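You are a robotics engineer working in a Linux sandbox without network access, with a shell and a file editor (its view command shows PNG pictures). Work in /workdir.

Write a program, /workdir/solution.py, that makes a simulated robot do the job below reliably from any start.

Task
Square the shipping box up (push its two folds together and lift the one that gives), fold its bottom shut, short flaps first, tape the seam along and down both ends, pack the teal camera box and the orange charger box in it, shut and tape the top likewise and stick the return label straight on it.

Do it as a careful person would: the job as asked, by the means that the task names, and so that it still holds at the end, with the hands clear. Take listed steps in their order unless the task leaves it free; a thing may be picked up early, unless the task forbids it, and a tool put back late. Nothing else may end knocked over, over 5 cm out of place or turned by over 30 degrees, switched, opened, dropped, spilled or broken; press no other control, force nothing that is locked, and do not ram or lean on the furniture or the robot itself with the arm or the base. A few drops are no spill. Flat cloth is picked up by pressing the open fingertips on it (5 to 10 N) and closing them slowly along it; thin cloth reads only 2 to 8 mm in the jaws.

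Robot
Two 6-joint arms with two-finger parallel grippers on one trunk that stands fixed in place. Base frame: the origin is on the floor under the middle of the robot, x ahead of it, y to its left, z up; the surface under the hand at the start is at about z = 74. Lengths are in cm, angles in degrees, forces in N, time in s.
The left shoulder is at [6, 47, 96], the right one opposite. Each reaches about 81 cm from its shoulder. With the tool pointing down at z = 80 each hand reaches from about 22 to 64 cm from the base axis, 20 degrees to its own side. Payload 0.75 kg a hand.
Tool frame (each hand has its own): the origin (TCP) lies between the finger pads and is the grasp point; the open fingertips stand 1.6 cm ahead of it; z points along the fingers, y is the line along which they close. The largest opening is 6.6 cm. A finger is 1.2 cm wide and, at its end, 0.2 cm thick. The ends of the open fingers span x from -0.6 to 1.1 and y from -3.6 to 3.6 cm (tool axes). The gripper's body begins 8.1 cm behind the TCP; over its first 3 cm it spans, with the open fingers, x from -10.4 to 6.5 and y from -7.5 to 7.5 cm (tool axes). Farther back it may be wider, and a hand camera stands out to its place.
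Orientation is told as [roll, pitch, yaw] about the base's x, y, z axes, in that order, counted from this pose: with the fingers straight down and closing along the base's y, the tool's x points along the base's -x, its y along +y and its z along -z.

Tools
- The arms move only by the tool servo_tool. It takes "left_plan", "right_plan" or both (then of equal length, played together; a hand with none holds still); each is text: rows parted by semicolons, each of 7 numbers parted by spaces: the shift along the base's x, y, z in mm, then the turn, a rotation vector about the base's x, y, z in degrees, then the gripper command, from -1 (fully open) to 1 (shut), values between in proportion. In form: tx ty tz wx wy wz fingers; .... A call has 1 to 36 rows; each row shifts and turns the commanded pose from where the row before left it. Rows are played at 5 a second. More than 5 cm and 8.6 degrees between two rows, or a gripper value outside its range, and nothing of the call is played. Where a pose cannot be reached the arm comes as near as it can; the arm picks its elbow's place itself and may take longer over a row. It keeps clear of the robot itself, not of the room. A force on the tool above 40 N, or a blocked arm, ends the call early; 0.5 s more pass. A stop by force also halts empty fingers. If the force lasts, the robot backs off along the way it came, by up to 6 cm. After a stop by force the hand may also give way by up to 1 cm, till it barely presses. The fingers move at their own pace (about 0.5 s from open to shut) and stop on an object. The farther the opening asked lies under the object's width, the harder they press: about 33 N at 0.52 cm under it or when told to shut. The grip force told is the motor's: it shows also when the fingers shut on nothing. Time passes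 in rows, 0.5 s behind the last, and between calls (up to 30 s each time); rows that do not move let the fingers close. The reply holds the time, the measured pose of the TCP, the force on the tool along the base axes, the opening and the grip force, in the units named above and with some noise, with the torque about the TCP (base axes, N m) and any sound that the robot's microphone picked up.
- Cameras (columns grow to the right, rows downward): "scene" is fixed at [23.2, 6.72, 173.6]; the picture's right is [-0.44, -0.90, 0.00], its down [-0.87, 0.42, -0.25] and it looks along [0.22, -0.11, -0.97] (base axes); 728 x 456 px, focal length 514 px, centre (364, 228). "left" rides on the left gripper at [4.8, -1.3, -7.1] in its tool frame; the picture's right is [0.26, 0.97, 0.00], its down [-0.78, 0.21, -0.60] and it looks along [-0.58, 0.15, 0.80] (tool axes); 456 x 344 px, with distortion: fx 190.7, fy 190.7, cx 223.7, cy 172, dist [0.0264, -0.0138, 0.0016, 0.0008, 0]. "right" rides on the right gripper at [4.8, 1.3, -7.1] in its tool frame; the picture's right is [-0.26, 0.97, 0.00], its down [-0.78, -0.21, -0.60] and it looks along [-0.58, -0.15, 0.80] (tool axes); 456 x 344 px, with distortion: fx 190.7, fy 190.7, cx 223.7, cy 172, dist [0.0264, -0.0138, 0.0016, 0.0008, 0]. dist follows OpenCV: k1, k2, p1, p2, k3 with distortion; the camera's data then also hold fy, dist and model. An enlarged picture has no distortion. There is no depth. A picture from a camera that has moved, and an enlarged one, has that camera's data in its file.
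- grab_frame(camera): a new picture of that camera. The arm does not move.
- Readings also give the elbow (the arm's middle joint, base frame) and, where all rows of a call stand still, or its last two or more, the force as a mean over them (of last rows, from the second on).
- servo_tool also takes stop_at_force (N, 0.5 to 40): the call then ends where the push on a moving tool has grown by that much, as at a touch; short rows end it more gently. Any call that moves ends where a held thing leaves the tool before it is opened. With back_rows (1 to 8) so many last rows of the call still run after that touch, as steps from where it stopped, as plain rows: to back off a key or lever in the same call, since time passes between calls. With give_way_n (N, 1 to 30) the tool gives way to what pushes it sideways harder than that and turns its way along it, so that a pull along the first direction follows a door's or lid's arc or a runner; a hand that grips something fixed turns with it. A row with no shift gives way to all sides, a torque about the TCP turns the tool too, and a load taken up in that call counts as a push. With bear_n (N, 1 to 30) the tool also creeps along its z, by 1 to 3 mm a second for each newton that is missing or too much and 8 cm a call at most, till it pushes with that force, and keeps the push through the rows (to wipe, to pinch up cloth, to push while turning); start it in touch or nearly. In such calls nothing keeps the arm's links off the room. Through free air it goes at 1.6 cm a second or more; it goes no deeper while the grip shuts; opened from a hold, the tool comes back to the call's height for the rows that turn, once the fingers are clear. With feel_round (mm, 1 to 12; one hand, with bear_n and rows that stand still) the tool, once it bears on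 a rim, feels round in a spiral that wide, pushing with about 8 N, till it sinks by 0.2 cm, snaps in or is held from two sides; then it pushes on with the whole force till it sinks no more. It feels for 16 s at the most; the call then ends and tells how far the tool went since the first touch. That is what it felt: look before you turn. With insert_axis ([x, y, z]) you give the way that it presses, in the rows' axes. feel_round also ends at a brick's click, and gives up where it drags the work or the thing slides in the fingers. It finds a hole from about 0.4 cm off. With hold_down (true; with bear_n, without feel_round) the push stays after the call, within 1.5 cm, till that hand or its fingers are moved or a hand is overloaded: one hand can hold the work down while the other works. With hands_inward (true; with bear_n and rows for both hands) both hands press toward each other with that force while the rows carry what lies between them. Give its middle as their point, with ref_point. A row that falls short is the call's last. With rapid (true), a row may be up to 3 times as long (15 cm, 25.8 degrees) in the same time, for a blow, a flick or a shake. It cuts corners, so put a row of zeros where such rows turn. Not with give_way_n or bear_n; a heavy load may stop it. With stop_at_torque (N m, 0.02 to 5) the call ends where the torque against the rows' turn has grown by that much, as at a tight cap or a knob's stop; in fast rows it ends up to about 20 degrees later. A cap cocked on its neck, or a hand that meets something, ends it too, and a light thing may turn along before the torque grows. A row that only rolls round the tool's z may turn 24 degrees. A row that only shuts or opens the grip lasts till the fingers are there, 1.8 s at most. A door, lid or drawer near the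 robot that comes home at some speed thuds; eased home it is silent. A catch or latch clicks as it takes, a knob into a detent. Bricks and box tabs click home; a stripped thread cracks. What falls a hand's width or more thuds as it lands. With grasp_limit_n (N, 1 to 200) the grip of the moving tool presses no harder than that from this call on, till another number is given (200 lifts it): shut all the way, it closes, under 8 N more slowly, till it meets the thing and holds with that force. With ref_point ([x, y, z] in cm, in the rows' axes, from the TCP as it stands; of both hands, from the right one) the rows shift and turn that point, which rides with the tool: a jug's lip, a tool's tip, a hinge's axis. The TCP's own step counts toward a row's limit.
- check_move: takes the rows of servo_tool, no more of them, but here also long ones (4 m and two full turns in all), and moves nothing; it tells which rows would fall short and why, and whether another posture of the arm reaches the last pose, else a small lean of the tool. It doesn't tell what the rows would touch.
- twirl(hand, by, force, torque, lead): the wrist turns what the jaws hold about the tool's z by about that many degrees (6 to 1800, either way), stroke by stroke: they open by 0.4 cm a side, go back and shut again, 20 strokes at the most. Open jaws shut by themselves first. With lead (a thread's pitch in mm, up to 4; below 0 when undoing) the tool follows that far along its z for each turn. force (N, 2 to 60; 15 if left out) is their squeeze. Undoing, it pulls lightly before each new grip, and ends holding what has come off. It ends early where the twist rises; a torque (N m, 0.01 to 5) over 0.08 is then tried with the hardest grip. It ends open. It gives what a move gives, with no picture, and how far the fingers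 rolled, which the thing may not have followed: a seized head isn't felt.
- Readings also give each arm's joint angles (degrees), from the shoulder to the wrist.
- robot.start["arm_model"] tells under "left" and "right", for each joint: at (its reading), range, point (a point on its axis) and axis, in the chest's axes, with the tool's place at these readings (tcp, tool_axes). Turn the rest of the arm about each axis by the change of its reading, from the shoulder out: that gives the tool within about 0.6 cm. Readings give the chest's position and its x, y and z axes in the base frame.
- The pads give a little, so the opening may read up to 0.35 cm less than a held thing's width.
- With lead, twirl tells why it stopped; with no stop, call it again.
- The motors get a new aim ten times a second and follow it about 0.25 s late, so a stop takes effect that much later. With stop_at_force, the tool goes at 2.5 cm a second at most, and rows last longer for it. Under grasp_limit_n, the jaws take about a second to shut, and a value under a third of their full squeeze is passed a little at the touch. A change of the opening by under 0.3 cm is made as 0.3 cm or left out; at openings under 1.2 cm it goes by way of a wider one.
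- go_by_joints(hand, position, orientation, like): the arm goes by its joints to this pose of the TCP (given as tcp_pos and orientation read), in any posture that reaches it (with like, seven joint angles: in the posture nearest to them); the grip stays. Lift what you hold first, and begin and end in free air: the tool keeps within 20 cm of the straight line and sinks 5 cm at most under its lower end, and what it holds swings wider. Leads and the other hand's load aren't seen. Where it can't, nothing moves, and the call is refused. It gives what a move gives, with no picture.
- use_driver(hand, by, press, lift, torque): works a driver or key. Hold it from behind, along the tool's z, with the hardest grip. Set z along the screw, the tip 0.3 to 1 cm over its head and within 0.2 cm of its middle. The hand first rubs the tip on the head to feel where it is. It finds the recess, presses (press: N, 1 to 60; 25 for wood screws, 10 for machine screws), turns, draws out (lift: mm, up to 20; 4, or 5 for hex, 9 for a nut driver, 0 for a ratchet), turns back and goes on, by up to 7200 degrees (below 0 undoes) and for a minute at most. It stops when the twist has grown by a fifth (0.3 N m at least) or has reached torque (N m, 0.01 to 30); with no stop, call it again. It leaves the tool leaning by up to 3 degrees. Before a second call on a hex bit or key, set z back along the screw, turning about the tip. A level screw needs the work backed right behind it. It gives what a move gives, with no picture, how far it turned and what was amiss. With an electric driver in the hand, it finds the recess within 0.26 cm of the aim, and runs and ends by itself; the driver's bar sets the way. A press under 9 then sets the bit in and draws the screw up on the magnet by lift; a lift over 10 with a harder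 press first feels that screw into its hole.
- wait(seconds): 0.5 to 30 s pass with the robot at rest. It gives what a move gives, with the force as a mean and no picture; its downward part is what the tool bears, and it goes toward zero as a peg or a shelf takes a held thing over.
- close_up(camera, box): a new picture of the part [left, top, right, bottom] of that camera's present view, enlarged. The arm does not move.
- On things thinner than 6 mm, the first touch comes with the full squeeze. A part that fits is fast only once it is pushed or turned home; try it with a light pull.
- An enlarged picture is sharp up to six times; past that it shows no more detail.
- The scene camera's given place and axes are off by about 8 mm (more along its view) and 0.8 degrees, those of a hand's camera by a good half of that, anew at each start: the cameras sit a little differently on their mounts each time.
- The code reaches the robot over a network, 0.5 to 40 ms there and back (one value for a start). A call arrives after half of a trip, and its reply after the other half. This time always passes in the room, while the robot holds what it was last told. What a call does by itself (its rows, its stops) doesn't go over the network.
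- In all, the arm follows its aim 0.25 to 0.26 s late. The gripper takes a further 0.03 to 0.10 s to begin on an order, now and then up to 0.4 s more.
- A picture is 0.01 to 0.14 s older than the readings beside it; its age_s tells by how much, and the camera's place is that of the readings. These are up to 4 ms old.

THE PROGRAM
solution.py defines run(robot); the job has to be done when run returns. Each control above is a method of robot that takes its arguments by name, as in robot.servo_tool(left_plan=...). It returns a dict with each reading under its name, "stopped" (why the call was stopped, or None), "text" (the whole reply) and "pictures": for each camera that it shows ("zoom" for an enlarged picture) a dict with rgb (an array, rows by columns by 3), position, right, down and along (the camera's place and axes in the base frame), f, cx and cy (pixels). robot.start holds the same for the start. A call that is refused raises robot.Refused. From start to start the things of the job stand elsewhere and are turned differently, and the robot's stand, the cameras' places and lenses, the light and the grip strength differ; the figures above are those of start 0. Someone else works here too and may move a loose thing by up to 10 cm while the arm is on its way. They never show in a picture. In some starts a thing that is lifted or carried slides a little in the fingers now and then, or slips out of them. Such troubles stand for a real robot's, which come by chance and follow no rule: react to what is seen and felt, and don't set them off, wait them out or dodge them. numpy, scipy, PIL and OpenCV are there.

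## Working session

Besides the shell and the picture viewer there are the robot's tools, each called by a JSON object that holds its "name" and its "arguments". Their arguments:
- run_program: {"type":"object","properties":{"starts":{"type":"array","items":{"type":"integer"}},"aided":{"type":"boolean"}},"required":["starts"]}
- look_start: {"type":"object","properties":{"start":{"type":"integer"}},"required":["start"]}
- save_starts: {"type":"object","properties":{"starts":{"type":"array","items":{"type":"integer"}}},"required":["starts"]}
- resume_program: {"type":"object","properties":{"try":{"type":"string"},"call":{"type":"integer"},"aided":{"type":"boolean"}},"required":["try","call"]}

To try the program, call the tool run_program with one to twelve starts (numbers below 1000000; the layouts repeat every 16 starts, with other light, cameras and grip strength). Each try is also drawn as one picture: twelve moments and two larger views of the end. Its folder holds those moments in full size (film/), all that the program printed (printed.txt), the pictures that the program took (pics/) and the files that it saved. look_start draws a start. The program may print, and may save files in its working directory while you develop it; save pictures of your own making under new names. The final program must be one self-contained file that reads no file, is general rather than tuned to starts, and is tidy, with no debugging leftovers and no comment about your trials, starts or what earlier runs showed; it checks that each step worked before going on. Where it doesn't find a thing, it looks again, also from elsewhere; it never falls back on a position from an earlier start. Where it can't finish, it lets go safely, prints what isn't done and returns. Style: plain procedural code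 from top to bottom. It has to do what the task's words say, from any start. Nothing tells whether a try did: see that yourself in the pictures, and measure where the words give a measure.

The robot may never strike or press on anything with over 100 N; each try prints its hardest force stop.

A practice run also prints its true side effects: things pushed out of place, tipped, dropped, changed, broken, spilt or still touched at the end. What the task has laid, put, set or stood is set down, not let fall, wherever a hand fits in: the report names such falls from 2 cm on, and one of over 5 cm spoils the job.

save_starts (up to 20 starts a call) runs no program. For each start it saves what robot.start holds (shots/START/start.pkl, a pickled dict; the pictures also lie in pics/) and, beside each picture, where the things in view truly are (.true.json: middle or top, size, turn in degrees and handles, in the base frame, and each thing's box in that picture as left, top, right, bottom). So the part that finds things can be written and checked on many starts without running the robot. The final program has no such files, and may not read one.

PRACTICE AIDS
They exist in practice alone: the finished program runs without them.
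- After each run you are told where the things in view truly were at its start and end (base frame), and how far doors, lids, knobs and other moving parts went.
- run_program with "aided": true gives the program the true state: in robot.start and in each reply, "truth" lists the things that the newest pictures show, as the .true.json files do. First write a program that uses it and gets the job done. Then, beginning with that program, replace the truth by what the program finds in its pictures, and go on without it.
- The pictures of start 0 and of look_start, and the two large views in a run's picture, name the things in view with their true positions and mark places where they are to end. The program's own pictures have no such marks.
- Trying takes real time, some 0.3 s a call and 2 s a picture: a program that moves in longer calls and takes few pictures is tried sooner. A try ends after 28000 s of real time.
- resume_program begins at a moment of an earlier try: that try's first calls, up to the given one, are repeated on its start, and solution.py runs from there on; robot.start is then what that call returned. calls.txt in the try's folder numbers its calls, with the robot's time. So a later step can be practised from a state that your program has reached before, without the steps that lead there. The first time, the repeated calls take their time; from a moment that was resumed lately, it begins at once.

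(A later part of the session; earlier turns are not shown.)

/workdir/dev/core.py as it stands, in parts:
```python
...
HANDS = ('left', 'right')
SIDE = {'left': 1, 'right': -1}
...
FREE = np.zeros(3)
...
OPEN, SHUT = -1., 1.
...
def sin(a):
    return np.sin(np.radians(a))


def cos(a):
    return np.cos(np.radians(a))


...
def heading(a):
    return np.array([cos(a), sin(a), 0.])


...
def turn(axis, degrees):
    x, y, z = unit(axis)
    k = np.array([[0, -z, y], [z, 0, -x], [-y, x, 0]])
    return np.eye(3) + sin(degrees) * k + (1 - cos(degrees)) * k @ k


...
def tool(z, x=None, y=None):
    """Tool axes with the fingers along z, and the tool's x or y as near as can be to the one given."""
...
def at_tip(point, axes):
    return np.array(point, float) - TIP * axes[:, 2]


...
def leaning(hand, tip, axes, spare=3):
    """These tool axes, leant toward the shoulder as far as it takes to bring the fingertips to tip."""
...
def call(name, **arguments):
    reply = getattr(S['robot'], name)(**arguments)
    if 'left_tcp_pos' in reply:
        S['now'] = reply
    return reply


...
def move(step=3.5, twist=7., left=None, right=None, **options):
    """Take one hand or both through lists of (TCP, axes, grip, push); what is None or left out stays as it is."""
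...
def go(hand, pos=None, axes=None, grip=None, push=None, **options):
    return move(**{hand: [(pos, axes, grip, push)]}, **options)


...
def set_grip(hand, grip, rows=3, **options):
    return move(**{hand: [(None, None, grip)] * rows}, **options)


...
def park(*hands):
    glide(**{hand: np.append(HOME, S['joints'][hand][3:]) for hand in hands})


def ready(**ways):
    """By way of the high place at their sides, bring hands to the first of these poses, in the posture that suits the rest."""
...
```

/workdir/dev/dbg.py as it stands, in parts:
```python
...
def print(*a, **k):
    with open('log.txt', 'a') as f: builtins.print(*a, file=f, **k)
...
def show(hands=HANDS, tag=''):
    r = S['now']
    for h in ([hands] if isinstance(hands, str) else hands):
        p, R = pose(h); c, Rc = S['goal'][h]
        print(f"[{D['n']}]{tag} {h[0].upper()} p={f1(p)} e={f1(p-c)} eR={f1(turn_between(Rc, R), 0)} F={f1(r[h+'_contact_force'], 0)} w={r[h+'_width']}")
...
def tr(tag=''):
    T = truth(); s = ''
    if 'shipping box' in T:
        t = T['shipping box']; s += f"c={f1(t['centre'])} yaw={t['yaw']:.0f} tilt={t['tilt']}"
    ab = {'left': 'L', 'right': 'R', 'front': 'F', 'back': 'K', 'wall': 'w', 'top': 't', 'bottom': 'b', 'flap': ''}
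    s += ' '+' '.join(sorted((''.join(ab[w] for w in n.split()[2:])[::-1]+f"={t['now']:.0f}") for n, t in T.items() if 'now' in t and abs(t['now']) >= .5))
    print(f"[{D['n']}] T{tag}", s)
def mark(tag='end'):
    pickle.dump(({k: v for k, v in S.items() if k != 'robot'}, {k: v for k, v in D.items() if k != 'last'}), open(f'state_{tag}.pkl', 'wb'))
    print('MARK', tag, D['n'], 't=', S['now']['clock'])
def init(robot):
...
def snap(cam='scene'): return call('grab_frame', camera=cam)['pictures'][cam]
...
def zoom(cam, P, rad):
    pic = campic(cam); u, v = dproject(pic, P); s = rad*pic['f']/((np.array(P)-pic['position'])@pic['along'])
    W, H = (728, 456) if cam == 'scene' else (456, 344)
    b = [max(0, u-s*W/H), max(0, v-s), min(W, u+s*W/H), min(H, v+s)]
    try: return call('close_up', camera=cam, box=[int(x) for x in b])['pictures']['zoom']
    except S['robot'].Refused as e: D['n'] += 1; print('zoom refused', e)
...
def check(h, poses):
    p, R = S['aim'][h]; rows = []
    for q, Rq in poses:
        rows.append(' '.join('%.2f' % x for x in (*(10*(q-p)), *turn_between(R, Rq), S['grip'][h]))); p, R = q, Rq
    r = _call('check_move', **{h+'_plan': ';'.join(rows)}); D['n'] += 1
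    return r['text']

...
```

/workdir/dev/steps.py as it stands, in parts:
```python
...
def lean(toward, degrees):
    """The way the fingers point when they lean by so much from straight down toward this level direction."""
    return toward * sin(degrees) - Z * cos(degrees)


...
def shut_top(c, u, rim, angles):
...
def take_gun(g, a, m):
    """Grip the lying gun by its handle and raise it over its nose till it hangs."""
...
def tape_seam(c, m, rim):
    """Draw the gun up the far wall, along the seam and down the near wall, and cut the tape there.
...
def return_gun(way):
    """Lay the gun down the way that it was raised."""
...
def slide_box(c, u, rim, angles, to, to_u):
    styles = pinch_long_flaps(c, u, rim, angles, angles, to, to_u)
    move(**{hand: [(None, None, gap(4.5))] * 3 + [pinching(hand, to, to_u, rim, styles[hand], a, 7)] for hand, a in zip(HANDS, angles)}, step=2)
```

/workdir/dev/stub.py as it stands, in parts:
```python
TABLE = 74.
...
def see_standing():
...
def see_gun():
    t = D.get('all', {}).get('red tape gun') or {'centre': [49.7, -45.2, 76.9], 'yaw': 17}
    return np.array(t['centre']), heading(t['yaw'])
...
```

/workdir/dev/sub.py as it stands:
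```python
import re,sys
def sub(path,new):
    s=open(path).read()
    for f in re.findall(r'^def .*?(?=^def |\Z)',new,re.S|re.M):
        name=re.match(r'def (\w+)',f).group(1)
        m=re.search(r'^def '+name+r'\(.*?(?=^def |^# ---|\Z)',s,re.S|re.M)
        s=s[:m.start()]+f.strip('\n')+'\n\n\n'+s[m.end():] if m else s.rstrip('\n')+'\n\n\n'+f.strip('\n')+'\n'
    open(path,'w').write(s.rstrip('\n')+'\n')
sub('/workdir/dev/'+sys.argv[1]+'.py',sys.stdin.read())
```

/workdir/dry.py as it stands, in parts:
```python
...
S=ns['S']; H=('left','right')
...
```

```bash
cd /workdir && cat dev/dbg.py dev/stub.py dev/e39.py build.py dry.py l m crop; ./l 096 200 | tail -30
```

```text
# ---- development helpers
import json, pickle, os, builtins, time
np.set_printoptions(precision=2, suppress=True, linewidth=200)
D = {'n': 0, 'verbose': True}
def print(*a, **k):
    with open('log.txt', 'a') as f: builtins.print(*a, file=f, **k)
_call = call
def call(name, **kw):
    r = _call(name, **kw); D['n'] += 1; D['last'] = r
    if 'truth' in r: D['truth'] = {t['name']: t for t in r['truth']}; D.setdefault('all', {}).update(D['truth'])
    if 'left_tcp_pos' in r:
        with open('data.jsonl', 'a') as f:
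            f.write(json.dumps({'n': D['n'], 'name': name, 'kw': {k: v for k, v in kw.items() if 'plan' not in k}, 'aim': {h: [S['aim'][h][0].tolist(), S['aim'][h][1].tolist()] for h in HANDS},
                                'goal': {h: [np.array(S['goal'][h][0]).tolist(), S['goal'][h][1].tolist()] for h in HANDS}, 'r': {k: v for k, v in r.items() if k not in ('pictures',)}})+'\n')
        for l in r['text'].split('\n'):
            if not l.startswith(('left_', 'right_', 'left joints', 'right joints', 'chest', 'clock', 'stops so', 'heard: rip')): print(f"[{D['n']}] >>", l[:170])
    for c, pic in r.get('pictures', {}).items():
        nm = f"p{D['n']:03d}_{'z' if c == 'zoom' else ''}{kw.get('camera', c)[0]}"
        cv2.imwrite(nm+'.png', pic['rgb'][..., ::-1])
        json.dump({**{k: (v.tolist() if hasattr(v, 'tolist') else v) for k, v in pic.items() if k != 'rgb'}, 'truth': r.get('truth'), 'now': {k: v for k, v in S['now'].items() if k.startswith(('left_', 'right_'))}}, open(nm+'.json', 'w'))
    return r
def f1(v, n=1): return ' '.join(f'{x:.{n}f}' for x in v)
def show(hands=HANDS, tag=''):
    r = S['now']
    for h in ([hands] if isinstance(hands, str) else hands):
        p, R = pose(h); c, Rc = S['goal'][h]
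        print(f"[{D['n']}]{tag} {h[0].upper()} p={f1(p)} e={f1(p-c)} eR={f1(turn_between(Rc, R), 0)} F={f1(r[h+'_contact_force'], 0)} w={r[h+'_width']}")
def truth(): return D.get('truth', {})
def tr(tag=''):
    T = truth(); s = ''
    if 'shipping box' in T:
        t = T['shipping box']; s += f"c={f1(t['centre'])} yaw={t['yaw']:.0f} tilt={t['tilt']}"
    ab = {'left': 'L', 'right': 'R', 'front': 'F', 'back': 'K', 'wall': 'w', 'top': 't', 'bottom': 'b', 'flap': ''}
    s += ' '+' '.join(sorted((''.join(ab[w] for w in n.split()[2:])[::-1]+f"={t['now']:.0f}") for n, t in T.items() if 'now' in t and abs(t['now']) >= .5))
    print(f"[{D['n']}] T{tag}", s)
def mark(tag='end'):
    pickle.dump(({k: v for k, v in S.items() if k != 'robot'}, {k: v for k, v in D.items() if k != 'last'}), open(f'state_{tag}.pkl', 'wb'))
    print('MARK', tag, D['n'], 't=', S['now']['clock'])
def init(robot):
    if RESUME:
        s, d = pickle.load(open(RESUME, 'rb')); S.update(s); D.update(d); S['robot'] = robot; S.setdefault('load', dict.fromkeys(HANDS, EMPTY))
        if 'truth' in robot.start: D['truth'] = {t['name']: t for t in robot.start['truth']}
    else:
        begin(robot); D['truth'] = {t['name']: t for t in robot.start.get('truth', [])}
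    if START in OFFSETS and not D.get('calibrated'):
        for h, o in zip(HANDS, OFFSETS[START]):
            S['joints'][h] = S['joints'][h]+o-S['offset'][h]; S['offset'][h] = np.array(o); S['goal'][h] = chain(h, S['joints'][h])[2:]
OFFSETS = {3: ([.4, .1, -.3, -1.5, -.3, .9], [2.17, -.24, .14, -6.47, .35, .9]), 2: ([.7, -.3, .8, -.3, -2.7, 4.8], [.7, 1, -.8, -2.1, -.7, -.3]), 10: ([-.7, -.8, .3, 3.8, -.8, -.7], [.1, .5, -.5, -2.2, 1.6, .3])}
def sync():
    park(*HANDS)
def snap(cam='scene'): return call('grab_frame', camera=cam)['pictures'][cam]
def dproject(pic, P):
    d = np.array(P, float)-pic['position']
    return np.stack([d@pic['right']/(d@pic['along'])*pic['f']+pic['cx'], d@pic['down']/(d@pic['along'])*pic['f']+pic['cy']], -1)
def campic(cam):
    if cam == 'scene': return S['scene']
    p, R = pose(cam); s = 1 if cam == 'right' else -1
    return {'position': p+R@[4.8, 1.3*s, -7.1], 'right': R@[-.26*s, .97, 0], 'down': R@[-.78, -.21*s, -.6], 'along': R@[-.58, -.15*s, .8], 'f': 190.7, 'cx': 223.7, 'cy': 172}
def zoom(cam, P, rad):
    pic = campic(cam); u, v = dproject(pic, P); s = rad*pic['f']/((np.array(P)-pic['position'])@pic['along'])
    W, H = (728, 456) if cam == 'scene' else (456, 344)
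    b = [max(0, u-s*W/H), max(0, v-s), min(W, u+s*W/H), min(H, v+s)]
    try: return call('close_up', camera=cam, box=[int(x) for x in b])['pictures']['zoom']
    except S['robot'].Refused as e: D['n'] += 1; print('zoom refused', e)
import re
_m = re.search(r'start(\d+)', os.getcwd()); START = int(_m.group(1)) if _m else 0; VAR = START//16
def boxframe():
    t = truth()['shipping box inside']; u = -heading(t['yaw']); v = np.cross(u, Z)
    return np.array([*t['top'][:2], 74.])+4.5*v, u, v
def _dump(tag):
    pickle.dump(({k: v for k, v in S.items() if k not in ('robot', 'scene', 'now')} | {'now': {k: v for k, v in S['now'].items() if k not in ('pictures', 'truth')}, 'scene': {k: v for k, v in S['scene'].items() if k != 'rgb'}},
                 {k: v for k, v in D.items() if k != 'last'}), open(f'state_{tag}.pkl', 'wb'))
def _after(f):
    def g(*a, **k):
        r = f(*a, **k); _dump(D['n'])
        if ('out of reach' in r['text'] or 'passed its limit' in r['text']) and D.get('strict', True): show(); raise Abort()
        return r
    return g
move = _after(move)
_touch = touch
def touch(h, *a, **k):
    n = D['n']; q = _touch(h, *a, **k); print('  touch', h, D['n']-n, None if q is None else f1(q, 2), f1(force(h), 0)); return q
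def best(hand, tips, z, pref=0, **k):
    R = tool(z, **k); tips = np.reshape(tips, (-1, 3))
    return max((R, R@np.diag([-1, -1, 1])), key=lambda R: min(posture(hand, [(at_tip(t, R), R) for t in tips])[1], 15)-R[2, 0]*20)
def press(h, d, force, step=.3, n=14):
    for k in range(n):
        r = shift(h, d*step)
        if -np.array(r[h+'_contact_force'])@d > force or r['stopped']: break
    show(h, ' press')
def ang(n): return truth().get('shipping box '+n, {}).get('now')
def check(h, poses):
    p, R = S['aim'][h]; rows = []
    for q, Rq in poses:
        rows.append(' '.join('%.2f' % x for x in (*(10*(q-p)), *turn_between(R, Rq), S['grip'][h]))); p, R = q, Rq
    r = _call('check_move', **{h+'_plan': ';'.join(rows)}); D['n'] += 1
    return r['text']

class Abort(Exception): pass
def run(robot):
    try: exp(robot)
    except Abort: print('ABORT')
    except Exception:
        import traceback; print('\n'.join(l.strip()[:150] for l in traceback.format_exc().split('\n')[-9:] if l.strip() and '^' not in l and '~' not in l))
def gun(tag=''):
    t = truth().get('red tape gun')
    if not t: print('no gun'); return
    p, R = pose('right'); c = np.array(t['centre']); h = np.array(t['handles'][0])
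    print(f"[{D['n']}] GUN{tag} c={f1(c)} yaw={t['yaw']} tilt={t['tilt']} in tool: h={f1(R.T@(h-p))} c-h={f1(R.T@(c-h))} w={S['now']['right_width']} g={S['now']['right_grasp_force']}")
def look_pose(h, eye, target, rolls=range(0, 360, 20)):
    s = 1 if h == 'right' else -1
    C = tool([-.58, -.15*s, .8], x=[-.26*s, .97, 0]); best = None
    for r in rolls:
        d = unit(np.array(target)-eye); R = turn(d, r)@tool(d, y=Z)@C.T
        p = eye-R@[4.8, 1.3*s, -7.1]; q, sl = posture(h, [(p, R)])
        low = min((p+R@k)[2] for k in ([-10.4, 0, -8], [6.5, 0, -8], [0, 7.5, -8], [0, -7.5, -8], [0, 3.6, 1.6], [0, -3.6, 1.6]))
        sc = min(sl, 15)+min(low-78, 0)*5-abs(wrap(r))*.03
        if best is None or sc > best[0]: best = (sc, p, R)
    return best[1:]
def peek(c,m,tag=''):
    T=S['now']['right_wrist_torque']; P,phi,pry=true_roller(c,m); b=truth().get('shipping box',{}); R=pose('right')[1]
    psi=math.degrees(math.atan2(R[:,1]@-m,R[2,1]))-pry
    print(f"[{D['n']}] {tag} true", f1(P), 'Tz=%.2f psi=%.0f phi=%.1f pry=%.0f w=%.2f'%(T@R[:,2],psi,phi,pry,S['now']['right_width']), f1(b.get('centre',[])[:2]), ang('front bottom flap') or ang('front top flap'), S['now'].get('heard') or '')
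def true_roller(c,m):
    snap(); t=truth().get('red tape gun'); p,R=pose('right')
    if not t: return np.zeros(3),0,0
    cc=np.array(t['centre']); d=R.T@(cc-np.array(t['handles'][0])); a=unit([d[0],0,d[2]]); G=tool(a,y=Y); pry=math.degrees(math.asin(d[1]/np.linalg.norm(d)))-10.25
    G=R@turn(G[:,0],-pry)@G; P=cc+G@[0,-5,14]-c; v=np.cross(m,Z)
    return np.array([P@m,P@v,P[2]]), math.degrees(math.atan2(d[0],d[2])), pry
TABLE = 74.
def see_lying():
    snap(); tr(); t = truth()['shipping box']; u = -heading(t['yaw'])
    return np.array([*t['centre'][:2], TABLE]), u, np.cross(u, Z)
def see_wall():
    return ang('left wall')
def see_standing():
    snap(); tr(); T = truth(); t = T['shipping box']; u = -heading(t['yaw'])
    u = u*np.sign(u@heading(150)); v = np.cross(u, Z); front = np.array(t['centre'])
    side = np.sign((np.array(T.get('shipping box inside', D['all']['shipping box inside'])['top'])-front)@v)
    mid = front+8.15*side*v
    if 'shipping box back wall' in T: mid = (front+T['shipping box back wall']['centre'])/2
    return np.array([*mid[:2], TABLE]), u, v


def see_gun():
    t = D.get('all', {}).get('red tape gun') or {'centre': [49.7, -45.2, 76.9], 'yaw': 17}
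    return np.array(t['centre']), heading(t['yaw'])
def gun_in_hand(look=True):
    if look: snap()
    if 'red tape gun' not in truth(): snap('right')
    if 'red tape gun' not in truth(): snap('left')
    if 'red tape gun' not in truth(): print('gun unseen'); return D.setdefault('inhand', (turn(Y, -60)@[0, -3.3, 20.5], turn(Y, -60)))
    t = truth()['red tape gun']; p, R = pose('right'); c = np.array(t['centre']); d = R.T@(c-np.array(t['handles'][0]))
    s = S['gun_side']; a = unit([d[0], 0, d[2]]); G = tool(a, y=s*Y); pry = math.degrees(math.asin(s*d[1]/np.linalg.norm(d)))-10.25
    G = turn(G[:, 0], -pry)@G; rol = R.T@(c-p)+G@[0, -5, 14]
    print(f"[{D['n']}] gun phi={math.degrees(math.atan2(s*d[0], d[2])):.0f} pry={pry:.0f} h={f1(R.T@(np.array(t['handles'][0])-p))} roller={f1(p+R@rol)} w={S['now']['right_width']} F={f1(force('right'), 0)}")
    D['inhand'] = rol, G
    return rol, G
SIZE = {'teal camera box': (11.5, 5, 4.2), 'orange charger box': (9, 5, 3.4)}
def see_item(name):
    snap(); t = D['all'][name]
    return np.array([*t['centre'][:2], TABLE]), heading(t['yaw'])
#LIBS core stub steps
def exp(robot):
    init(robot)
    c, u, v = see_standing(); print(turn(v,13)@-Z, u)
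    pack('teal camera box',c,u,4.8,13); park('left'); mark('teal')
    c, u, v = see_standing()
    pack('orange charger box',c,u,-1.1,0); park('left'); mark('packed')
    c, u, v = see_standing()
    slide_box(c,u,10.3,(-25,-25),np.array([42,-11,TABLE]),heading(174)); park(*HANDS); mark('back')
    c, u, v = see_standing()
    shut_top(c,u,10.3,(-25,-25)); mark('shut')
    c, m, v = see_standing(); S['box'] = c, m
    set_grip('right',OPEN,grasp_limit_n=200)
    S['way'] = take_gun(*see_gun(), m); mark('gun')
    tape_seam(c, m, 10.5); mark('taped')
    return_gun(S['way'])
    move(left=[(None,None,None,FREE),(S['goal']['left'][0]+4*Z+4*v,)]); park(*HANDS); print(see_standing()); mark('done')
    zoom('scene',c+8*Z,14)
#!/usr/bin/env python3
"""build.py exp.py [try tag]  -> solution.py = libs + dbg + exp ; prints try and call for resume_program"""
import sys,re,pickle,glob,os
exp=open(sys.argv[1]).read(); res='None'
if len(sys.argv)>2:
    d=sorted(glob.glob(f'runs/{sys.argv[2]}*'))[0]; f=os.path.abspath(f"{d}/state_{sys.argv[3] if len(sys.argv)>3 else 'end'}.pkl")
    print('RESUME',d.split('/')[1],'call',pickle.load(open(f,'rb'))[1]['n']); res=repr(f)
libs=re.search(r'#LIBS (.*)',exp); libs=libs.group(1).split() if libs else ['core']
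open('solution.py','w').write("\n\n".join(open(f'dev/{l}.py').read() for l in libs+['dbg'])+'\nRESUME='+res+'\n'+exp)
compile(open('solution.py').read(),'solution.py','exec')
#!/usr/bin/env python3
"""dry.py START : kinematic dry run of solution.py (no physics)"""
import sys,os,pickle,json,copy,runpy,shutil,numpy as np
from scipy.spatial.transform import Rotation as Rot
st=int(sys.argv[1]); d=f'/tmp/dry_start{st}'; shutil.rmtree(d,ignore_errors=True); os.makedirs(d)
start=pickle.load(open(f'/workdir/shots/{st%16}/start.pkl','rb'))
T=json.load(open(f'/workdir/shots/{st%16}/pics/000_scene.true.json')); start['truth']=T if isinstance(T,list) else T['things']
os.chdir(d); ns={}; exec(compile(open('/workdir/solution.py').read(),'solution.py','exec'),ns)
S=ns['S']; H=('left','right')
G=np.array([[x,y,z] for x in(-10.4,0,6.5) for y in(-2,2) for z in(-8.1,-11.1)]+[[x,y,z] for x in(-2,2) for y in(-7.5,-4,4,7.5) for z in(-8.1,-11.1)]+[[0,0,-15],[0,0,-20],[0,0,-4],[0,0,0]])
class R:
    class Refused(Exception): pass
    def __init__(s): s.start=start; s.q=None; s.n=0; s.t=0; s.w={h:6.6 for h in H}; s.said=set()
    def setup(s):
        if s.q is None:
            s.q={h:np.delete(np.array(S['now'][h+'_joint angles'],float),2) for h in H}; s.p={h:copy.deepcopy(S['aim'][h]) for h in H}; s.n=ns['D']['n']
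        s.n+=1
    def warn(s,k,m):
        if (s.n,k) not in s.said: s.said.add((s.n,k)); ns['print'](f'  !![{s.n}]',k,m)
    def pts(s,h):
        P,_,t,m=ns['chain'](h,s.q[h]); return t+G@m.T, np.linspace(P[2],P[3],7)
    def chk(s,h):
        g,f=s.pts(h); g2,f2=s.pts('left' if h=='right' else 'right')
        if g[:-2,2].min()<74.8: s.warn(h+' table',round(g[:-2,2].min(),1))
        a=np.vstack([g,f])
        _,_,t,m=ns['chain'](h,s.q[h]); low=min((t+m@[0,k*s.w[h]/2,1.6])[2] for k in(1,-1))
        if low<73.6: s.warn(h+' tips',round(low,1))
        if ((a[:,0]<17)&(a[:,2]<85)).any(): s.warn(h+' body','')
        dd=np.linalg.norm(a[:,None]-np.vstack([g2,f2])[None],axis=-1).min()
        if dd<4: s.warn(h+' other arm',round(dd,1))
    def reply(s,text=''):
        r={'clock':s.t,'heard':'rip','stopped':None,'text':text,'truth':start['truth']}
        for h in H:
            _,_,p,m=ns['chain'](h,s.q[h]); F=np.zeros(3)
            r.update({h+'_tcp_pos':p.tolist(),h+'_orientation':Rot.from_matrix(m@ns['DOWN']).as_euler('xyz',degrees=True).tolist(),h+'_contact_force':F.tolist(),h+'_mean force':F.tolist(),h+'_wrist_torque':[0,0,0],h+'_width':s.w[h],h+'_grasp_force':0,h+'_joint angles':np.insert(s.q[h],2,0).tolist()})
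        return r
    def servo_tool(s,**k):
        s.setup(); rows={h:np.array([[float(x) for x in r.split()] for r in k[h+'_plan'].split(';')]) for h in H if h+'_plan' in k}
        for i in range(len(list(rows.values())[0])):
            s.t+=.2
            for h,r in rows.items():
                p,m=s.p[h]; s.p[h]=(p+r[i,:3]/10,Rot.from_rotvec(r[i,3:6],degrees=True).as_matrix()@m); s.w[h]=3.3*(1-r[i,6])
                q=ns['solve'](h,*s.p[h],s.q[h])
                if ns['slack'](q)<0: s.warn(h+' LIMIT',(i,None if q is None else q.round()))
                if q is not None:
                    if np.abs(q-s.q[h]).max()>35: s.warn(h+' fast',(i,q.round()))
                    s.q[h]=q
                s.chk(h)
        s.t+=.5; return s.reply()
    def go_by_joints(s,hand,position,orientation,like):
        s.setup(); m=Rot.from_euler('xyz',orientation,degrees=True).as_matrix()@ns['DOWN']; s.p[hand]=(np.array(position),m)
        q0=s.q[hand]; q=ns['solve'](hand,np.array(position),m,np.delete(np.array(like),2))
        if ns['slack'](q)<0: s.warn(hand+' LIMIT',q)
        for a in np.linspace(0,1,12): s.q[hand]=q0+(q-q0)*a; s.chk(hand)
        s.t+=2; return s.reply()
    def wait(s,seconds): s.setup(); s.t+=seconds; return s.reply()
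    def grab_frame(s,camera): s.setup(); return {'text':'','stopped':None,'pictures':{camera:start['pictures'][camera]}}
    def close_up(s,camera,box): s.setup(); return {'text':'','stopped':None,'pictures':{'zoom':start['pictures'][camera]}}
    def check_move(s,**k): s.setup(); return {'text':''}
ns['_touch']=lambda h,way=-ns['Z'],reach=4,step=.25: (ns['shift'](h,way*1.2),S['goal'][h][0])[1]
if ns['RESUME']: start['truth']=list(pickle.load(open(ns['RESUME'],'rb'))[1]['truth'].values())
if 'see_lying' in ns:
    ns['see_lying']=lambda:(np.array([43,-2,74.]),-ns['heading'](-84),np.cross(-ns['heading'](-84),ns['Z'])); SS=eval(os.environ.get('SS','[(42,-11,174)]')); ns['see_standing']=lambda:(lambda x,y,h:(np.array([x,y,74.]),ns['heading'](h),ns['heading'](h-90)))(*(SS.pop(0) if len(SS)>1 else SS[-1]))
r=R(); _i=ns['init']
def init2(rb): _i(rb); r.setup(); r.n-=1
ns['init']=init2; ns['run'](r)
L=open('log.txt').read().split('\n'); print('\n'.join(l[:200] for l in L if len(sys.argv)>2 or not l.startswith(('[','  touch')))); print('dry t=',round(r.t))
#!/bin/bash
for d in /workdir/runs/$1*; do echo "== $(basename $d)"; cut -c1-${2:-200} $d/log.txt | tail -n +${3:-1}; tail -12 $d/printed.txt; done
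#!/bin/bash
# m RUN cols scale [pattern]  -> pics/m.png
rm -f /workdir/pics/m.png; d=$(ls -d /workdir/runs/$1* | head -1); python3 /workdir/mont.py /workdir/pics/m.png $2 $3 $(ls $d/${4:-p[0-9]*}.png)
#!/usr/bin/env python3
"""crop RUN l,t,r,b scale cols names..."""
import sys,glob,cv2,numpy as np
d=sorted(glob.glob(f'/workdir/runs/{sys.argv[1]}*'))[0]; l,t,r,b=map(int,sys.argv[2].split(',')); s=float(sys.argv[3]); c=int(sys.argv[4]); ims=[]
for n in sys.argv[5:]:
    for f in sorted(glob.glob(f'{d}/p{n}*.png')):
        im=cv2.resize(cv2.imread(f)[t:b,l:r],None,fx=s,fy=s,interpolation=cv2.INTER_CUBIC); cv2.putText(im,f.split('/')[-1][:-4],(2,12),0,.45,(0,255,255),1); ims.append(im)
while len(ims)%c: ims.append(0*ims[0])
cv2.imwrite('/workdir/pics/m.png',np.vstack([np.hstack(ims[i:i+c]) for i in range(0,len(ims),c)]))
[370] L p=35.8 13.4 89.5 e=0.2 -0.1 0.3 eR=0 0 0 F=-3 6 1 w=0.24
[370] R p=43.1 -7.7 90.0 e=0.5 -0.0 0.7 eR=0 -1 0 F=-4 -6 -0 w=0.28
[371] T c=42.0 -5.2 79.3 yaw=180 tilt=90 bF=90 bK=90 bL=90 bR=90 tF=-24 tK=-24 wK=89 wL=91 wR=91
[372] L p=36.8 0.2 89.6 e=0.1 0.1 0.3 eR=1 -0 -0 F=-4 7 5 w=0.25
[372] R p=41.7 -21.6 89.8 e=0.3 -0.1 0.5 eR=0 -1 -0 F=4 1 6 w=0.26
[373] T c=40.8 -18.9 79.2 yaw=173 tilt=90 bF=90 bK=90 bL=90 bR=90 tF=-25 tK=-23 wL=91 wR=91
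MARK back 375 t= 637.4
[376] T c=40.8 -18.9 79.2 yaw=173 tilt=90 tF=-24
resync left 0.1 0.0 0.7 0.2 1.6 0.3
[382] L p=32.2 -7.3 91.2 e=-0.5 -0.1 0.1 eR=0 0 -0 F=-8 16 1 w=0.0
[382] R p=51.0 -10.4 90.5 e=0.2 -0.4 -0.6 eR=-0 0 -1 F=20 8 1 w=0.0
[383] T c=40.8 -18.9 79.2 yaw=173 tilt=90 bF=90 bK=90 bL=90 bR=90 tF=-24 tK=-23 tL=34 tR=24 wL=91
[384] L p=35.6 -7.6 86.4 e=0.1 -0.0 0.5 eR=-0 -1 0 F=1 -4 7 w=0.0
[384] R p=48.3 -9.7 86.4 e=0.3 -0.4 0.3 eR=0 -0 -1 F=-15 -12 4 w=0.0
[385] T c=40.8 -18.9 79.2 yaw=173 tilt=90 bF=90 bK=90 bL=90 bR=90 tF=-24 tK=-23 tL=84 tR=83
[386] L p=35.2 -7.3 82.8 e=0.6 0.2 0.5 eR=-0 -1 0 F=5 -8 9 w=0.0
[386] R p=49.8 -8.9 81.6 e=-0.2 0.4 0.4 eR=0 -0 0 F=-2 1 7 w=0.0
[387] T c=40.8 -18.9 79.2 yaw=173 tilt=90 bF=90 bK=90 bL=90 bR=90 tF=-24 tK=-29 tL=144 tR=122 wR=91
[390] L p=35.2 -7.2 82.8 e=0.5 0.2 0.4 eR=-0 -0 0 F=-1 8 18 w=0.0
[390] R p=49.8 -9.6 97.4 e=0.0 0.1 0.4 eR=0 -0 -0 F=3 3 3 w=0.0
[391] T c=40.8 -18.9 79.3 yaw=173 tilt=90 bF=90 bK=90 bL=90 bR=90 tF=-24 tK=-26 tL=89 tR=122 wL=91 wR=91
MARK short 391 t= 686.4
[396] T c=40.8 -18.9 79.2 yaw=174 tilt=90 bF=90 bK=90 bL=90 bR=90 tF=-24 tK=-26 tL=89 tR=122 wL=91 wR=91
[397] L p=35.2 -7.2 82.7 e=0.6 0.2 0.4 eR=-0 -0 1 F=1 1 18 w=0.0
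[397] R p=38.7 -19.9 91.9 e=0.2 -0.0 0.2 eR=0 -0 -0 F=0 -3 -7 w=0.0
[398] T c=40.8 -18.9 79.2 yaw=174 tilt=90 bF=90 bK=90 bL=90 bR=90 tF=6 tK=-26 tL=89 tR=122 wL=91 wR=91
[399] >> stopped in row 24 (right hand): the force on the tool passed its limit at 40 N (the readings are from after the stop); the commanded pose is now the measured one
[399] L p=36.5 -6.6 82.8 e=1.8 0.8 0.4 eR=0 -1 2 F=-0 5 2 w=0.0
[399] R p=41.2 -13.8 89.1 e=0.0 0.0 0.0 eR=0 0 0 F=4 2 -6 w=0.0
ABORT
```

View /workdir/runs/096_start3/film.png

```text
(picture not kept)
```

```bash
cd /workdir && ls runs/096_start3/film; python3 - <<'E'
import cv2,numpy as np
a=cv2.imread('runs/096_start3/film/11_709s.png'); b=cv2.imread('runs/096_start3/film/10_701s.png'); print(a.shape)
h,w=a.shape[:2]
f=lambda a:cv2.resize(a[int(h*.38):int(h*.85),int(w*.45):int(w*.85)],None,fx=2.3,fy=2.3,interpolation=cv2.INTER_CUBIC)
cv2.imwrite('pics/m.png',np.hstack([f(b),f(a)]))
E
tail -c 2500 runs/096_start3/data.jsonl | head -c 10; python3 - <<'E'
import json
L=[json.loads(l) for l in open('/workdir/runs/096_start3/data.jsonl')]
for d in L[-3:]:
    print(d['n'],d['r']['text'][:900]); print()
E
```

```text
00_462s.png
01_514s.png
02_545s.png
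03_566s.png
04_575s.png
05_595s.png
06_601s.png
07_626s.png
08_637s.png
09_658s.png
10_701s.png
11_709s.png
(400, 640, 3)
, 76.2], "395 clock: 701.3
left_tcp_pos: [35.22, -6.82, 82.4]
left_orientation: [-0.4, 37.0, 173.7]
left_contact_force: [0.7, 1.4, 18.0]
left_wrist_torque: [0.06, 0.43, -0.13]
left_width: 0.0
left_grasp_force: 23.4
left_joint angles: [71.9, 52.9, 0.0, 58.7, -40.2, 58.8, -95.8]
left_elbow: [14.62, 20.88, 109.42]
right_tcp_pos: [40.66, -25.47, 90.95]
right_orientation: [1.9, -73.0, 68.1]
right_contact_force: [-0.3, -0.6, -8.5]
right_wrist_torque: [0.14, -0.04, 0.24]
right_width: 0.0
right_grasp_force: 11.3
right_joint angles: [7.3, 16.2, 0.0, 135.4, 106.0, 62.3, -150.8]
right_elbow: [20.0, -45.21, 123.18]
right joints allow a turn about the tool's z of: [320.0, -20.0]
chest position: [-0.03, 0.02, 96.0]
chest axes: [[1.0, 0.0, 0.0002], [0.0, 1.0, 0.0], [-0.0002, 0.0, 1.0]]

397 clock: 704.2
left_tcp_pos: [35.23, -6.81, 82.39]
left_orientation: [-0.5, 37.0, 173.7]
left_contact_force: [1.4, 0.8, 17.7]
left_wrist_torque: [0.06, 0.39, -0.13]
left_width: 0.0
left_grasp_force: 23.3
left_joint angles: [71.9, 52.9, 0.0, 58.7, -40.2, 58.8, -95.8]
left_elbow: [14.62, 20.88, 109.42]
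right_tcp_pos: [41.2, -21.15, 92.83]
right_orientation: [3.5, -66.6, 66.9]
right_contact_force: [0.1, -2.6, -6.7]
right_wrist_torque: [0.15, -0.02, 0.11]
right_width: 0.0
right_grasp_force: 10.9
right_joint angles: [16.3, 11.3, 0.0, 130.2, 102.8, 50.0, -137.1]
right_elbow: [17.3, -43.7, 124.19]
right joints allow a turn about the tool's z of: [310.0, -30.0]
chest position: [-0.03, 0.02, 96.0]
chest axes: [[1.0, 0.0, 0.0002], [0.0, 1.0, 0.0], [-0.0002, 0.0, 1.0]]

399 clock: 709.5
left_tcp_pos: [36.48, -6.18, 82.43]
left_orientation: [-0.7, 37.5, 174.7]
left_contact_force: [-0.5, 5.2, 2.0]
left_wrist_torque: [-0.05, 0.1, 0.02]
left_width: 0.0
left_grasp_force: 23.4
left_joint angles: [70.7, 53.0, 0.0, 58.7, -40.8, 58.8, -95.6]
left_elbow: [15.1, 20.99, 109.29]
right_tcp_pos: [43.65, -14.88, 89.86]
right_orientation: [3.0, -60.7, 68.5]
right_contact_force: [3.5, 1.8, -6.2]
right_wrist_torque: [-0.12, -0.05, -0.21]
right_width: 0.0
right_grasp_force: 0.1
right_joint angles: [25.7, 20.2, 0.0, 118.3, 101.5, 40.0, -130.3]
right_elbow: [20.41, -40.1, 122.1]
right joints allow a turn about the tool's z of: [300.0, -40.0]
chest position: [-0.02, 0.02, 96.0]
chest axes: [[1.0, 0.0, 0.0], [0.0, 1.0, 0.0], [0.0, 0.0, 1.0]]
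stops so far: 1, the hardest at 40 N
stopped in row 24 (right hand): the force on the tool passed its limit at 40 N (the readings are from af
```

View /workdir/pics/m.png

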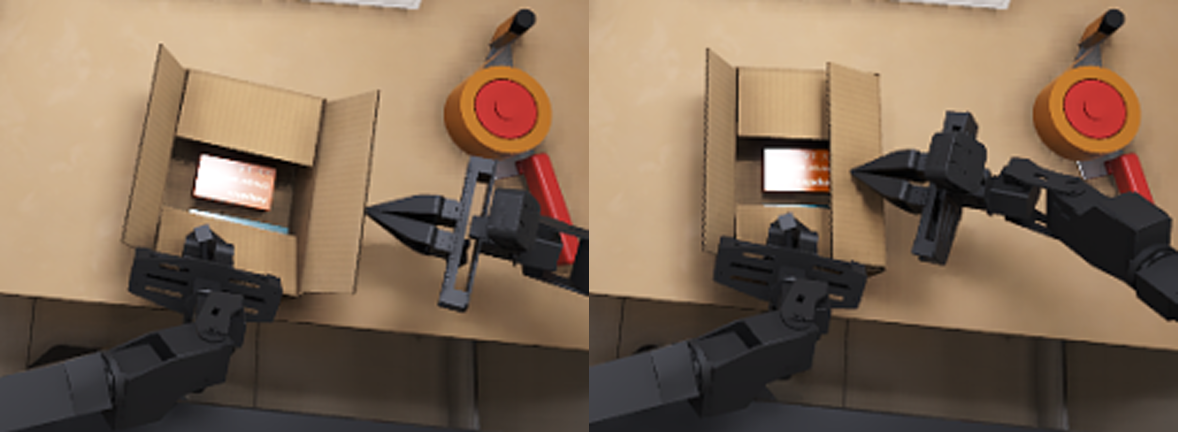

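```bash
cd /workdir && python3 dev/sub.py steps <<'E'
def on_short_flap(hand, c, u, rim, a, off=0., hold=False):
    """The pose and push of a hand whose shut fingertips bear on its short flap at angle a, or stand off it.

    A hand that is to hold the flap ends near the hinge and leant back, out of the long flaps' way."""
    out = SIDE[hand] * u
    if hold:
        a = min(a, 126)
        radius, slant = np.interp(a, (0, 40, 100), (7, 6, 4.3)), np.interp(a, (0, 100), (30, 48))
    else:
        radius, slant = np.interp(a, (0, 40, 90), (7, 6, 5.5)), np.interp(a, (0, 90, 150), (30, 22, 0) if hand == 'left' else (8, 12, 0))
    outer = out * cos(a) + Z * sin(a)
    tip = c + 11.2 * out + (2.5 + .7 * hold) * np.cross(u, Z) + (rim - .3) * Z + radius * (Z * cos(a) - out * sin(a)) + (.6 + off) * outer
    axes = tool(lean(-out, slant), x=-out)
    if hand == 'right':
        axes = turn(u, -np.interp(a, (0, 80, 120), (28, 12, 0))) @ axes
    axes = leaning(hand, tip, axes)
    return at_tip(tip, axes), axes, None, -outer * (0 if off else np.interp(a, (0, 12, 40, 90), (2, 6, 5, 3)))


def fold_short_flaps(c, u, rim, hold):
    """Push both short flaps in at once, so far down into the box that they spring back to about level.

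    With hold, the near flap meets what is packed before that, and the left hand stays on it."""
    at = lambda hand, a, off=0.: on_short_flap(hand, c, u, rim, a, off, hold and hand == 'left')
    angles = range(0, 151, 10)
    ready(**{hand: [(at(hand, 0, 4)[0] + 3 * Z, at(hand, 0, 7)[1])] + [at(hand, a) for a in angles] for hand in HANDS})
    move(**{hand: [(*at(hand, 0, 4)[:2], SHUT), at(hand, 0, 1)] for hand in HANDS}, step=1.5)
    for part in (angles[:4], angles[4:10], angles[10:]):
        move(**{hand: [at(hand, a) for a in part] for hand in HANDS}, step=.7); show(); snap(); tr()
    call('wait', seconds=20)
    move(**{hand: [at(hand, a, .1) for a in (140, 120, 100, 90)] + [at(hand, 90, 6), at(hand, 80, 10)]
            for hand in HANDS[hold:]}, step=1.5)
    if hold:
        go('left', push=-11 * Z); show(); snap(); tr()
E
cat > dev/e42.py <<'E'
#LIBS core stub steps
def exp(robot):
    init(robot)
    c, u, v = see_standing()
    shut_top(c,u,10.3,(-25,-25)); mark('shut')
    c, m, v = see_standing(); S['box'] = c, m
    set_grip('right',OPEN,grasp_limit_n=200)
    S['way'] = take_gun(*see_gun(), m); mark('gun')
    tape_seam(c, m, 10.5); mark('taped')
    return_gun(S['way'])
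    move(left=[(None,None,None,FREE),(S['goal']['left'][0]+4*Z+4*v,)]); park(*HANDS); print(see_standing()); mark('done')
    zoom('scene',c+8*Z,14)
E
python3 build.py dev/e42.py 096 back && python3 dry.py 3 | grep -e '!!' -e File -e Error
```

```text
RESUME 096_start3 call 375
```

{"name": "resume_program", "arguments": {"try": "096_start3", "call": 375, "aided": true}}

```text
start 3: the program ran to its end; ended at 659 s after 10 calls; force stops 0; side effects: parcel left top is still touched; parcel right top is still touched; picture: runs/097_start3/film.png
truly, at the start (base frame, cm): shipping box middle [41.5, 0.0, 74.2], turned -70.0 degrees; teal camera box middle [47.2, 26.9, 76.1], turned -158.0 degrees; shipping box inside top [37.3, -1.5, 82.3], turned -70.0 degrees; orange charger box middle [33.0, 24.6, 75.7], turned 14.0 degrees; return label middle [61.4, 30.5, 81.5], turned -112.0 degrees; shipping box left bottom flap middle [32.3, -0.1, 74.8], turned to 0.0 degrees (shut 90.0, open 0.0); shipping box front bottom flap middle [32.9, -3.1, 74.2], turned to 0.0 degrees (shut 90.0, open 0.0); shipping box left wall middle [40.5, 2.8, 74.8], turned to 2.0 degrees (shut 90.0, open 0.0); shipping box back bottom flap middle [38.3, -18.2, 75.1], turned to 0.0 degrees (shut 90.0, open 0.0); shipping box back wall middle [46.9, -15.1, 75.1], turned to 178.0 degrees (shut 90.0, open 0.0); shipping box left top flap middle [48.7, 5.8, 74.8], turned to 0.0 degrees (shut 90.0, open 0.0); shipping box front top flap middle [50.1, 3.0, 74.2], turned to 0.0 degrees (shut 90.0, open 0.0); shipping box back top flap middle [55.5, -12.0, 75.1], turned to 0.0 degrees (shut 90.0, open 0.0); label feeder middle [63.8, 29.5, 77.7], turned -112.0 degrees
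truly, at the end (base frame, cm): shipping box middle [40.7, -18.9, 79.2], turned 173.0 degrees; teal camera box middle [35.7, -11.5, 76.8], turned 84.0 degrees; shipping box inside top [41.7, -10.8, 74.8], turned 173.0 degrees; orange charger box middle [42.7, -11.3, 76.3], turned 83.0 degrees; return label middle [61.4, 30.5, 81.5], turned -112.0 degrees; shipping box left top flap middle [49.2, -11.6, 82.5], turned to 110.6 degrees (shut 90.0, open 0.0); shipping box right top flap middle [34.7, -10.0, 83.0], turned to 102.3 degrees (shut 90.0, open 0.0); shipping box right wall middle [30.7, -9.4, 79.2], turned to 91.2 degrees (shut 90.0, open 0.0); shipping box left wall middle [52.9, -12.2, 79.2], turned to 91.2 degrees (shut 90.0, open 0.0); shipping box left bottom flap middle [48.9, -11.6, 74.6], turned to 89.9 degrees (shut 90.0, open 0.0); shipping box back wall middle [43.0, -2.7, 79.2], turned to 88.8 degrees (shut 90.0, open 0.0); shipping box right bottom flap middle [34.8, -10.0, 74.6], turned to 89.9 degrees (shut 90.0, open 0.0); shipping box back top flap middle [43.2, -1.1, 88.0], turned to -23.4 degrees (shut 90.0, open 0.0); shipping box back bottom flap middle [42.5, -6.8, 74.2], turned to 90.1 degrees (shut 90.0, open 0.0); shipping box front bottom flap middle [41.2, -14.9, 74.2], turned to 90.2 degrees (shut 90.0, open 0.0); shipping box front top flap middle [40.4, -20.6, 88.0], turned to -24.4 degrees (shut 90.0, open 0.0)
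truly, parts that move: shipping box left bottom flap turns from 90 (shut) to 0 (open) degrees: 0 at the start, 0 to 91.7 on the way, 89.9 at the end; shipping box front bottom flap turns from 90 (shut) to 0 (open) degrees: 0 at the start, 0 to 90.3 on the way, 90.2 at the end; shipping box left wall turns from 90 (shut) to 0 (open) degrees: 2 at the start, 2 to 91.2 on the way, 91.2 at the end; shipping box back bottom flap turns from 90 (shut) to 0 (open) degrees: 0 at the start, 0 to 90.3 on the way, 90.1 at the end; shipping box back wall turns from 90 (shut) to 0 (open) degrees: 178 at the start, 88.8 to 178 on the way, 88.8 at the end; shipping box left top flap turns from 90 (shut) to 0 (open) degrees: 0 at the start, 0 to 110.6 on the way, 110.6 at the end; shipping box front top flap turns from 90 (shut) to 0 (open) degrees: 0 at the start, -24.8 to 0 on the way, -24.4 at the end; shipping box back top flap turns from 90 (shut) to 0 (open) degrees: 0 at the start, -25.8 to 0 on the way, -23.4 at the end
```

```bash
cd /workdir && ./l 097 250
```

```text
== 097_start3
[376] T c=40.8 -18.9 79.2 yaw=173 tilt=90 tF=-24
[381] L p=32.3 -6.7 91.1 e=-0.4 -0.2 0.1 eR=-0 0 -1 F=-4 -4 5 w=0.0
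[381] R p=51.0 -10.4 90.5 e=0.2 -0.4 -0.7 eR=-0 1 -1 F=19 8 1 w=0.0
[382] T c=40.8 -18.9 79.2 yaw=173 tilt=90 bF=90 bK=90 bL=90 bR=90 tF=-24 tK=-23 tL=34 tR=24 wK=89 wL=91 wR=91
[383] L p=34.9 -6.8 86.3 e=0.4 -0.1 0.6 eR=-1 -1 -1 F=1 -4 8 w=0.0
[383] R p=48.3 -9.7 86.4 e=0.3 -0.4 0.3 eR=0 -0 -1 F=-16 -12 3 w=0.0
[384] T c=40.6 -18.9 79.2 yaw=173 tilt=90 bF=90 bK=90 bL=90 bR=90 tF=-24 tK=-23 tL=84 tR=80 wK=89 wL=91 wR=91
[385] >> left hand out of reach, approached as far as the arm can: row 5 (row 5: the arm would meet the robot's body; short by 0.4 cm and 0.0 degrees)
[385] L p=34.0 -6.9 84.7 e=0.0 0.0 0.0 eR=0 0 0 F=-0 -2 7 w=0.0
[385] R p=48.6 -9.3 84.3 e=0.0 0.0 0.0 eR=0 0 0 F=-14 -12 4 w=0.0
ABORT
```

```bash
cd /workdir && cat > dev/e43.py <<'E'
#LIBS core stub steps
def exp(robot):
    init(robot)
    c, u, v = np.array([42,-11,74.]), heading(174), heading(84)
    p, R = on_short_flap('left',c,u,10.3,0,7)[:2]
    ready(left=[(p+8*Z,R),(p,R)])
    for z in (84,):
      for yaw in (0,20):
        for roll in (0,45,90,-45,-90):
            out=[]
            for slant in (30,40,50,60):
                d=turn(Z,-yaw)@u
                A=tool(lean(-d,slant),x=-d)@turn(Z,roll)
                poses=[(np.array([38,-2,100.]),R),(np.array([42,-5,95.]),A)]+[(np.array([x,-7,z]),A) for x in range(40,20,-1)]
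                t=check('left',poses)
                m=re.findall(r'row (\d+): ([^;]*);',t)
                out.append((43-int(m[0][0]),m[0][1][-18:]) if m else t[:60])
            print(z,yaw,roll,out)
    print(t)
E
python3 build.py dev/e43.py 096 back
```

```text
RESUME 096_start3 call 375
```

{"name": "resume_program", "arguments": {"try": "096_start3", "call": 375, "aided": true}}

```text
start 3: the program ran to its end; ended at 649 s after 42 calls; force stops 0; side effects: none; picture: runs/098_start3/film.png
truly, at the start (base frame, cm): shipping box middle [41.5, 0.0, 74.2], turned -70.0 degrees; teal camera box middle [47.2, 26.9, 76.1], turned -158.0 degrees; shipping box inside top [37.3, -1.5, 82.3], turned -70.0 degrees; orange charger box middle [33.0, 24.6, 75.7], turned 14.0 degrees; return label middle [61.4, 30.5, 81.5], turned -112.0 degrees; shipping box left bottom flap middle [32.3, -0.1, 74.8], turned to 0.0 degrees (shut 90.0, open 0.0); shipping box front bottom flap middle [32.9, -3.1, 74.2], turned to 0.0 degrees (shut 90.0, open 0.0); shipping box left wall middle [40.5, 2.8, 74.8], turned to 2.0 degrees (shut 90.0, open 0.0); shipping box back bottom flap middle [38.3, -18.2, 75.1], turned to 0.0 degrees (shut 90.0, open 0.0); shipping box back wall middle [46.9, -15.1, 75.1], turned to 178.0 degrees (shut 90.0, open 0.0); shipping box left top flap middle [48.7, 5.8, 74.8], turned to 0.0 degrees (shut 90.0, open 0.0); shipping box front top flap middle [50.1, 3.0, 74.2], turned to 0.0 degrees (shut 90.0, open 0.0); shipping box back top flap middle [55.5, -12.0, 75.1], turned to 0.0 degrees (shut 90.0, open 0.0); label feeder middle [63.8, 29.5, 77.7], turned -112.0 degrees
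truly, at the end (base frame, cm): shipping box middle [40.8, -18.9, 79.2], turned 173.0 degrees; teal camera box middle [35.8, -11.5, 76.8], turned 84.0 degrees; shipping box inside top [41.8, -10.8, 74.8], turned 173.0 degrees; orange charger box middle [42.8, -11.3, 76.3], turned 84.0 degrees; return label middle [61.4, 30.5, 81.5], turned -112.0 degrees; shipping box right top flap middle [30.8, -9.5, 88.0], turned to -0.1 degrees (shut 90.0, open 0.0); shipping box right wall middle [30.8, -9.5, 79.2], turned to 91.2 degrees (shut 90.0, open 0.0); shipping box back top flap middle [43.3, -1.1, 88.0], turned to -23.4 degrees (shut 90.0, open 0.0); shipping box front top flap middle [40.6, -20.6, 88.0], turned to -24.4 degrees (shut 90.0, open 0.0); shipping box right bottom flap middle [34.9, -10.1, 74.6], turned to 89.9 degrees (shut 90.0, open 0.0); shipping box back wall middle [43.1, -2.7, 79.2], turned to 88.8 degrees (shut 90.0, open 0.0); shipping box back bottom flap middle [42.6, -6.7, 74.2], turned to 90.2 degrees (shut 90.0, open 0.0); shipping box front bottom flap middle [41.3, -14.9, 74.2], turned to 90.2 degrees (shut 90.0, open 0.0); shipping box left top flap middle [53.1, -12.1, 88.0], turned to 0.0 degrees (shut 90.0, open 0.0); shipping box left bottom flap middle [49.0, -11.5, 74.6], turned to 89.9 degrees (shut 90.0, open 0.0); shipping box left wall middle [53.1, -12.1, 79.2], turned to 91.2 degrees (shut 90.0, open 0.0)
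truly, parts that move: shipping box left bottom flap turns from 90 (shut) to 0 (open) degrees: 0 at the start, 0 to 89.9 on the way, 89.9 at the end; shipping box front bottom flap turns from 90 (shut) to 0 (open) degrees: 0 at the start, 0 to 90.2 on the way, 90.2 at the end; shipping box left wall turns from 90 (shut) to 0 (open) degrees: 2 at the start, 2 to 91.2 on the way, 91.2 at the end; shipping box back bottom flap turns from 90 (shut) to 0 (open) degrees: 0 at the start, 0 to 90.2 on the way, 90.2 at the end; shipping box back wall turns from 90 (shut) to 0 (open) degrees: 178 at the start, 88.8 to 178 on the way, 88.8 at the end; shipping box left top flap turns from 90 (shut) to 0 (open) degrees: 0 at the start, 0 to 0 on the way, 0 at the end; shipping box front top flap turns from 90 (shut) to 0 (open) degrees: 0 at the start, -24.4 to 0 on the way, -24.4 at the end; shipping box back top flap turns from 90 (shut) to 0 (open) degrees: 0 at the start, -23.4 to 0 on the way, -23.4 at the end
```

```bash
cd /workdir && ./l 098 400
```

```text
== 098_start3
84 0 0 ['every row is in reach', 'every row is in reach', (33, "t the robot's body"), (33, "t the robot's body")]
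84 0 45 [(21, "t the robot's body"), (22, "t the robot's body"), (25, "t the robot's body"), (31, "t the robot's body")]
84 0 90 [(41, 's at the shoulder)'), (41, 's at the shoulder)'), (41, 's at the shoulder)'), (41, 's at the shoulder)')]
84 0 -45 [(21, "t the robot's body"), (22, "t the robot's body"), (30, "t the robot's body"), (33, "t the robot's body")]
84 0 -90 [(21, "t the robot's body"), (23, "t the robot's body"), (28, "t the robot's body"), (29, "t the robot's body")]
84 20 0 ['every row is in reach', 'every row is in reach', (32, "t the robot's body"), (32, "t the robot's body")]
84 20 45 [(41, 's at the shoulder)'), (23, "t the robot's body"), (24, "t the robot's body"), (29, "t the robot's body")]
84 20 90 [(41, 's at the shoulder)'), (41, 's at the shoulder)'), (41, 's at the shoulder)'), (41, 's at the shoulder)')]
84 20 -45 ['every row is in reach', (21, "t the robot's body"), (31, "t the robot's body"), (33, "t the robot's body")]
84 20 -90 [(21, "t the robot's body"), (23, "t the robot's body"), (28, "t the robot's body"), (29, "t the robot's body")]
left hand would fall short: row 14, 15, 16, 17, 18, 19, 20, 21, 22 (row 14: the arm would meet the robot's body; short by 0.7 cm and 0.0 degrees; no clear posture reaches the last pose from here)
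```

```bash
cd /workdir && sed -i 's/a = min(a, 126)/a = min(a, 124)/; s/np.interp(a, (0, 100), (30, 48))/np.interp(a, (0, 100), (30, 44))/' dev/steps.py
cat > dev/e42.py <<'E'
#LIBS core stub steps
def exp(robot):
    init(robot)
    c, u, v = see_standing()
    slide_box(c,u,10.3,(-25,-25),np.array([44,-11.5,TABLE]),heading(174)); park(*HANDS); mark('back')
    c, u, v = see_standing()
    shut_top(c,u,10.3,(-25,-25)); mark('shut')
    c, m, v = see_standing(); S['box'] = c, m
    set_grip('right',OPEN,grasp_limit_n=200)
    S['way'] = take_gun(*see_gun(), m); mark('gun')
    tape_seam(c, m, 10.5); mark('taped')
    return_gun(S['way'])
    move(left=[(None,None,None,FREE),(S['goal']['left'][0]+4*Z+4*v,)]); park(*HANDS); print(see_standing()); mark('done')
    zoom('scene',c+8*Z,14)
E
python3 build.py dev/e42.py 096 packed && SS='[(42,3,180),(44,-11.5,174)]' python3 dry.py 3 | grep -e '!!' -e File -e Error
```

```text
RESUME 096_start3 call 363
  !![389] right LIMIT (13, None)
```

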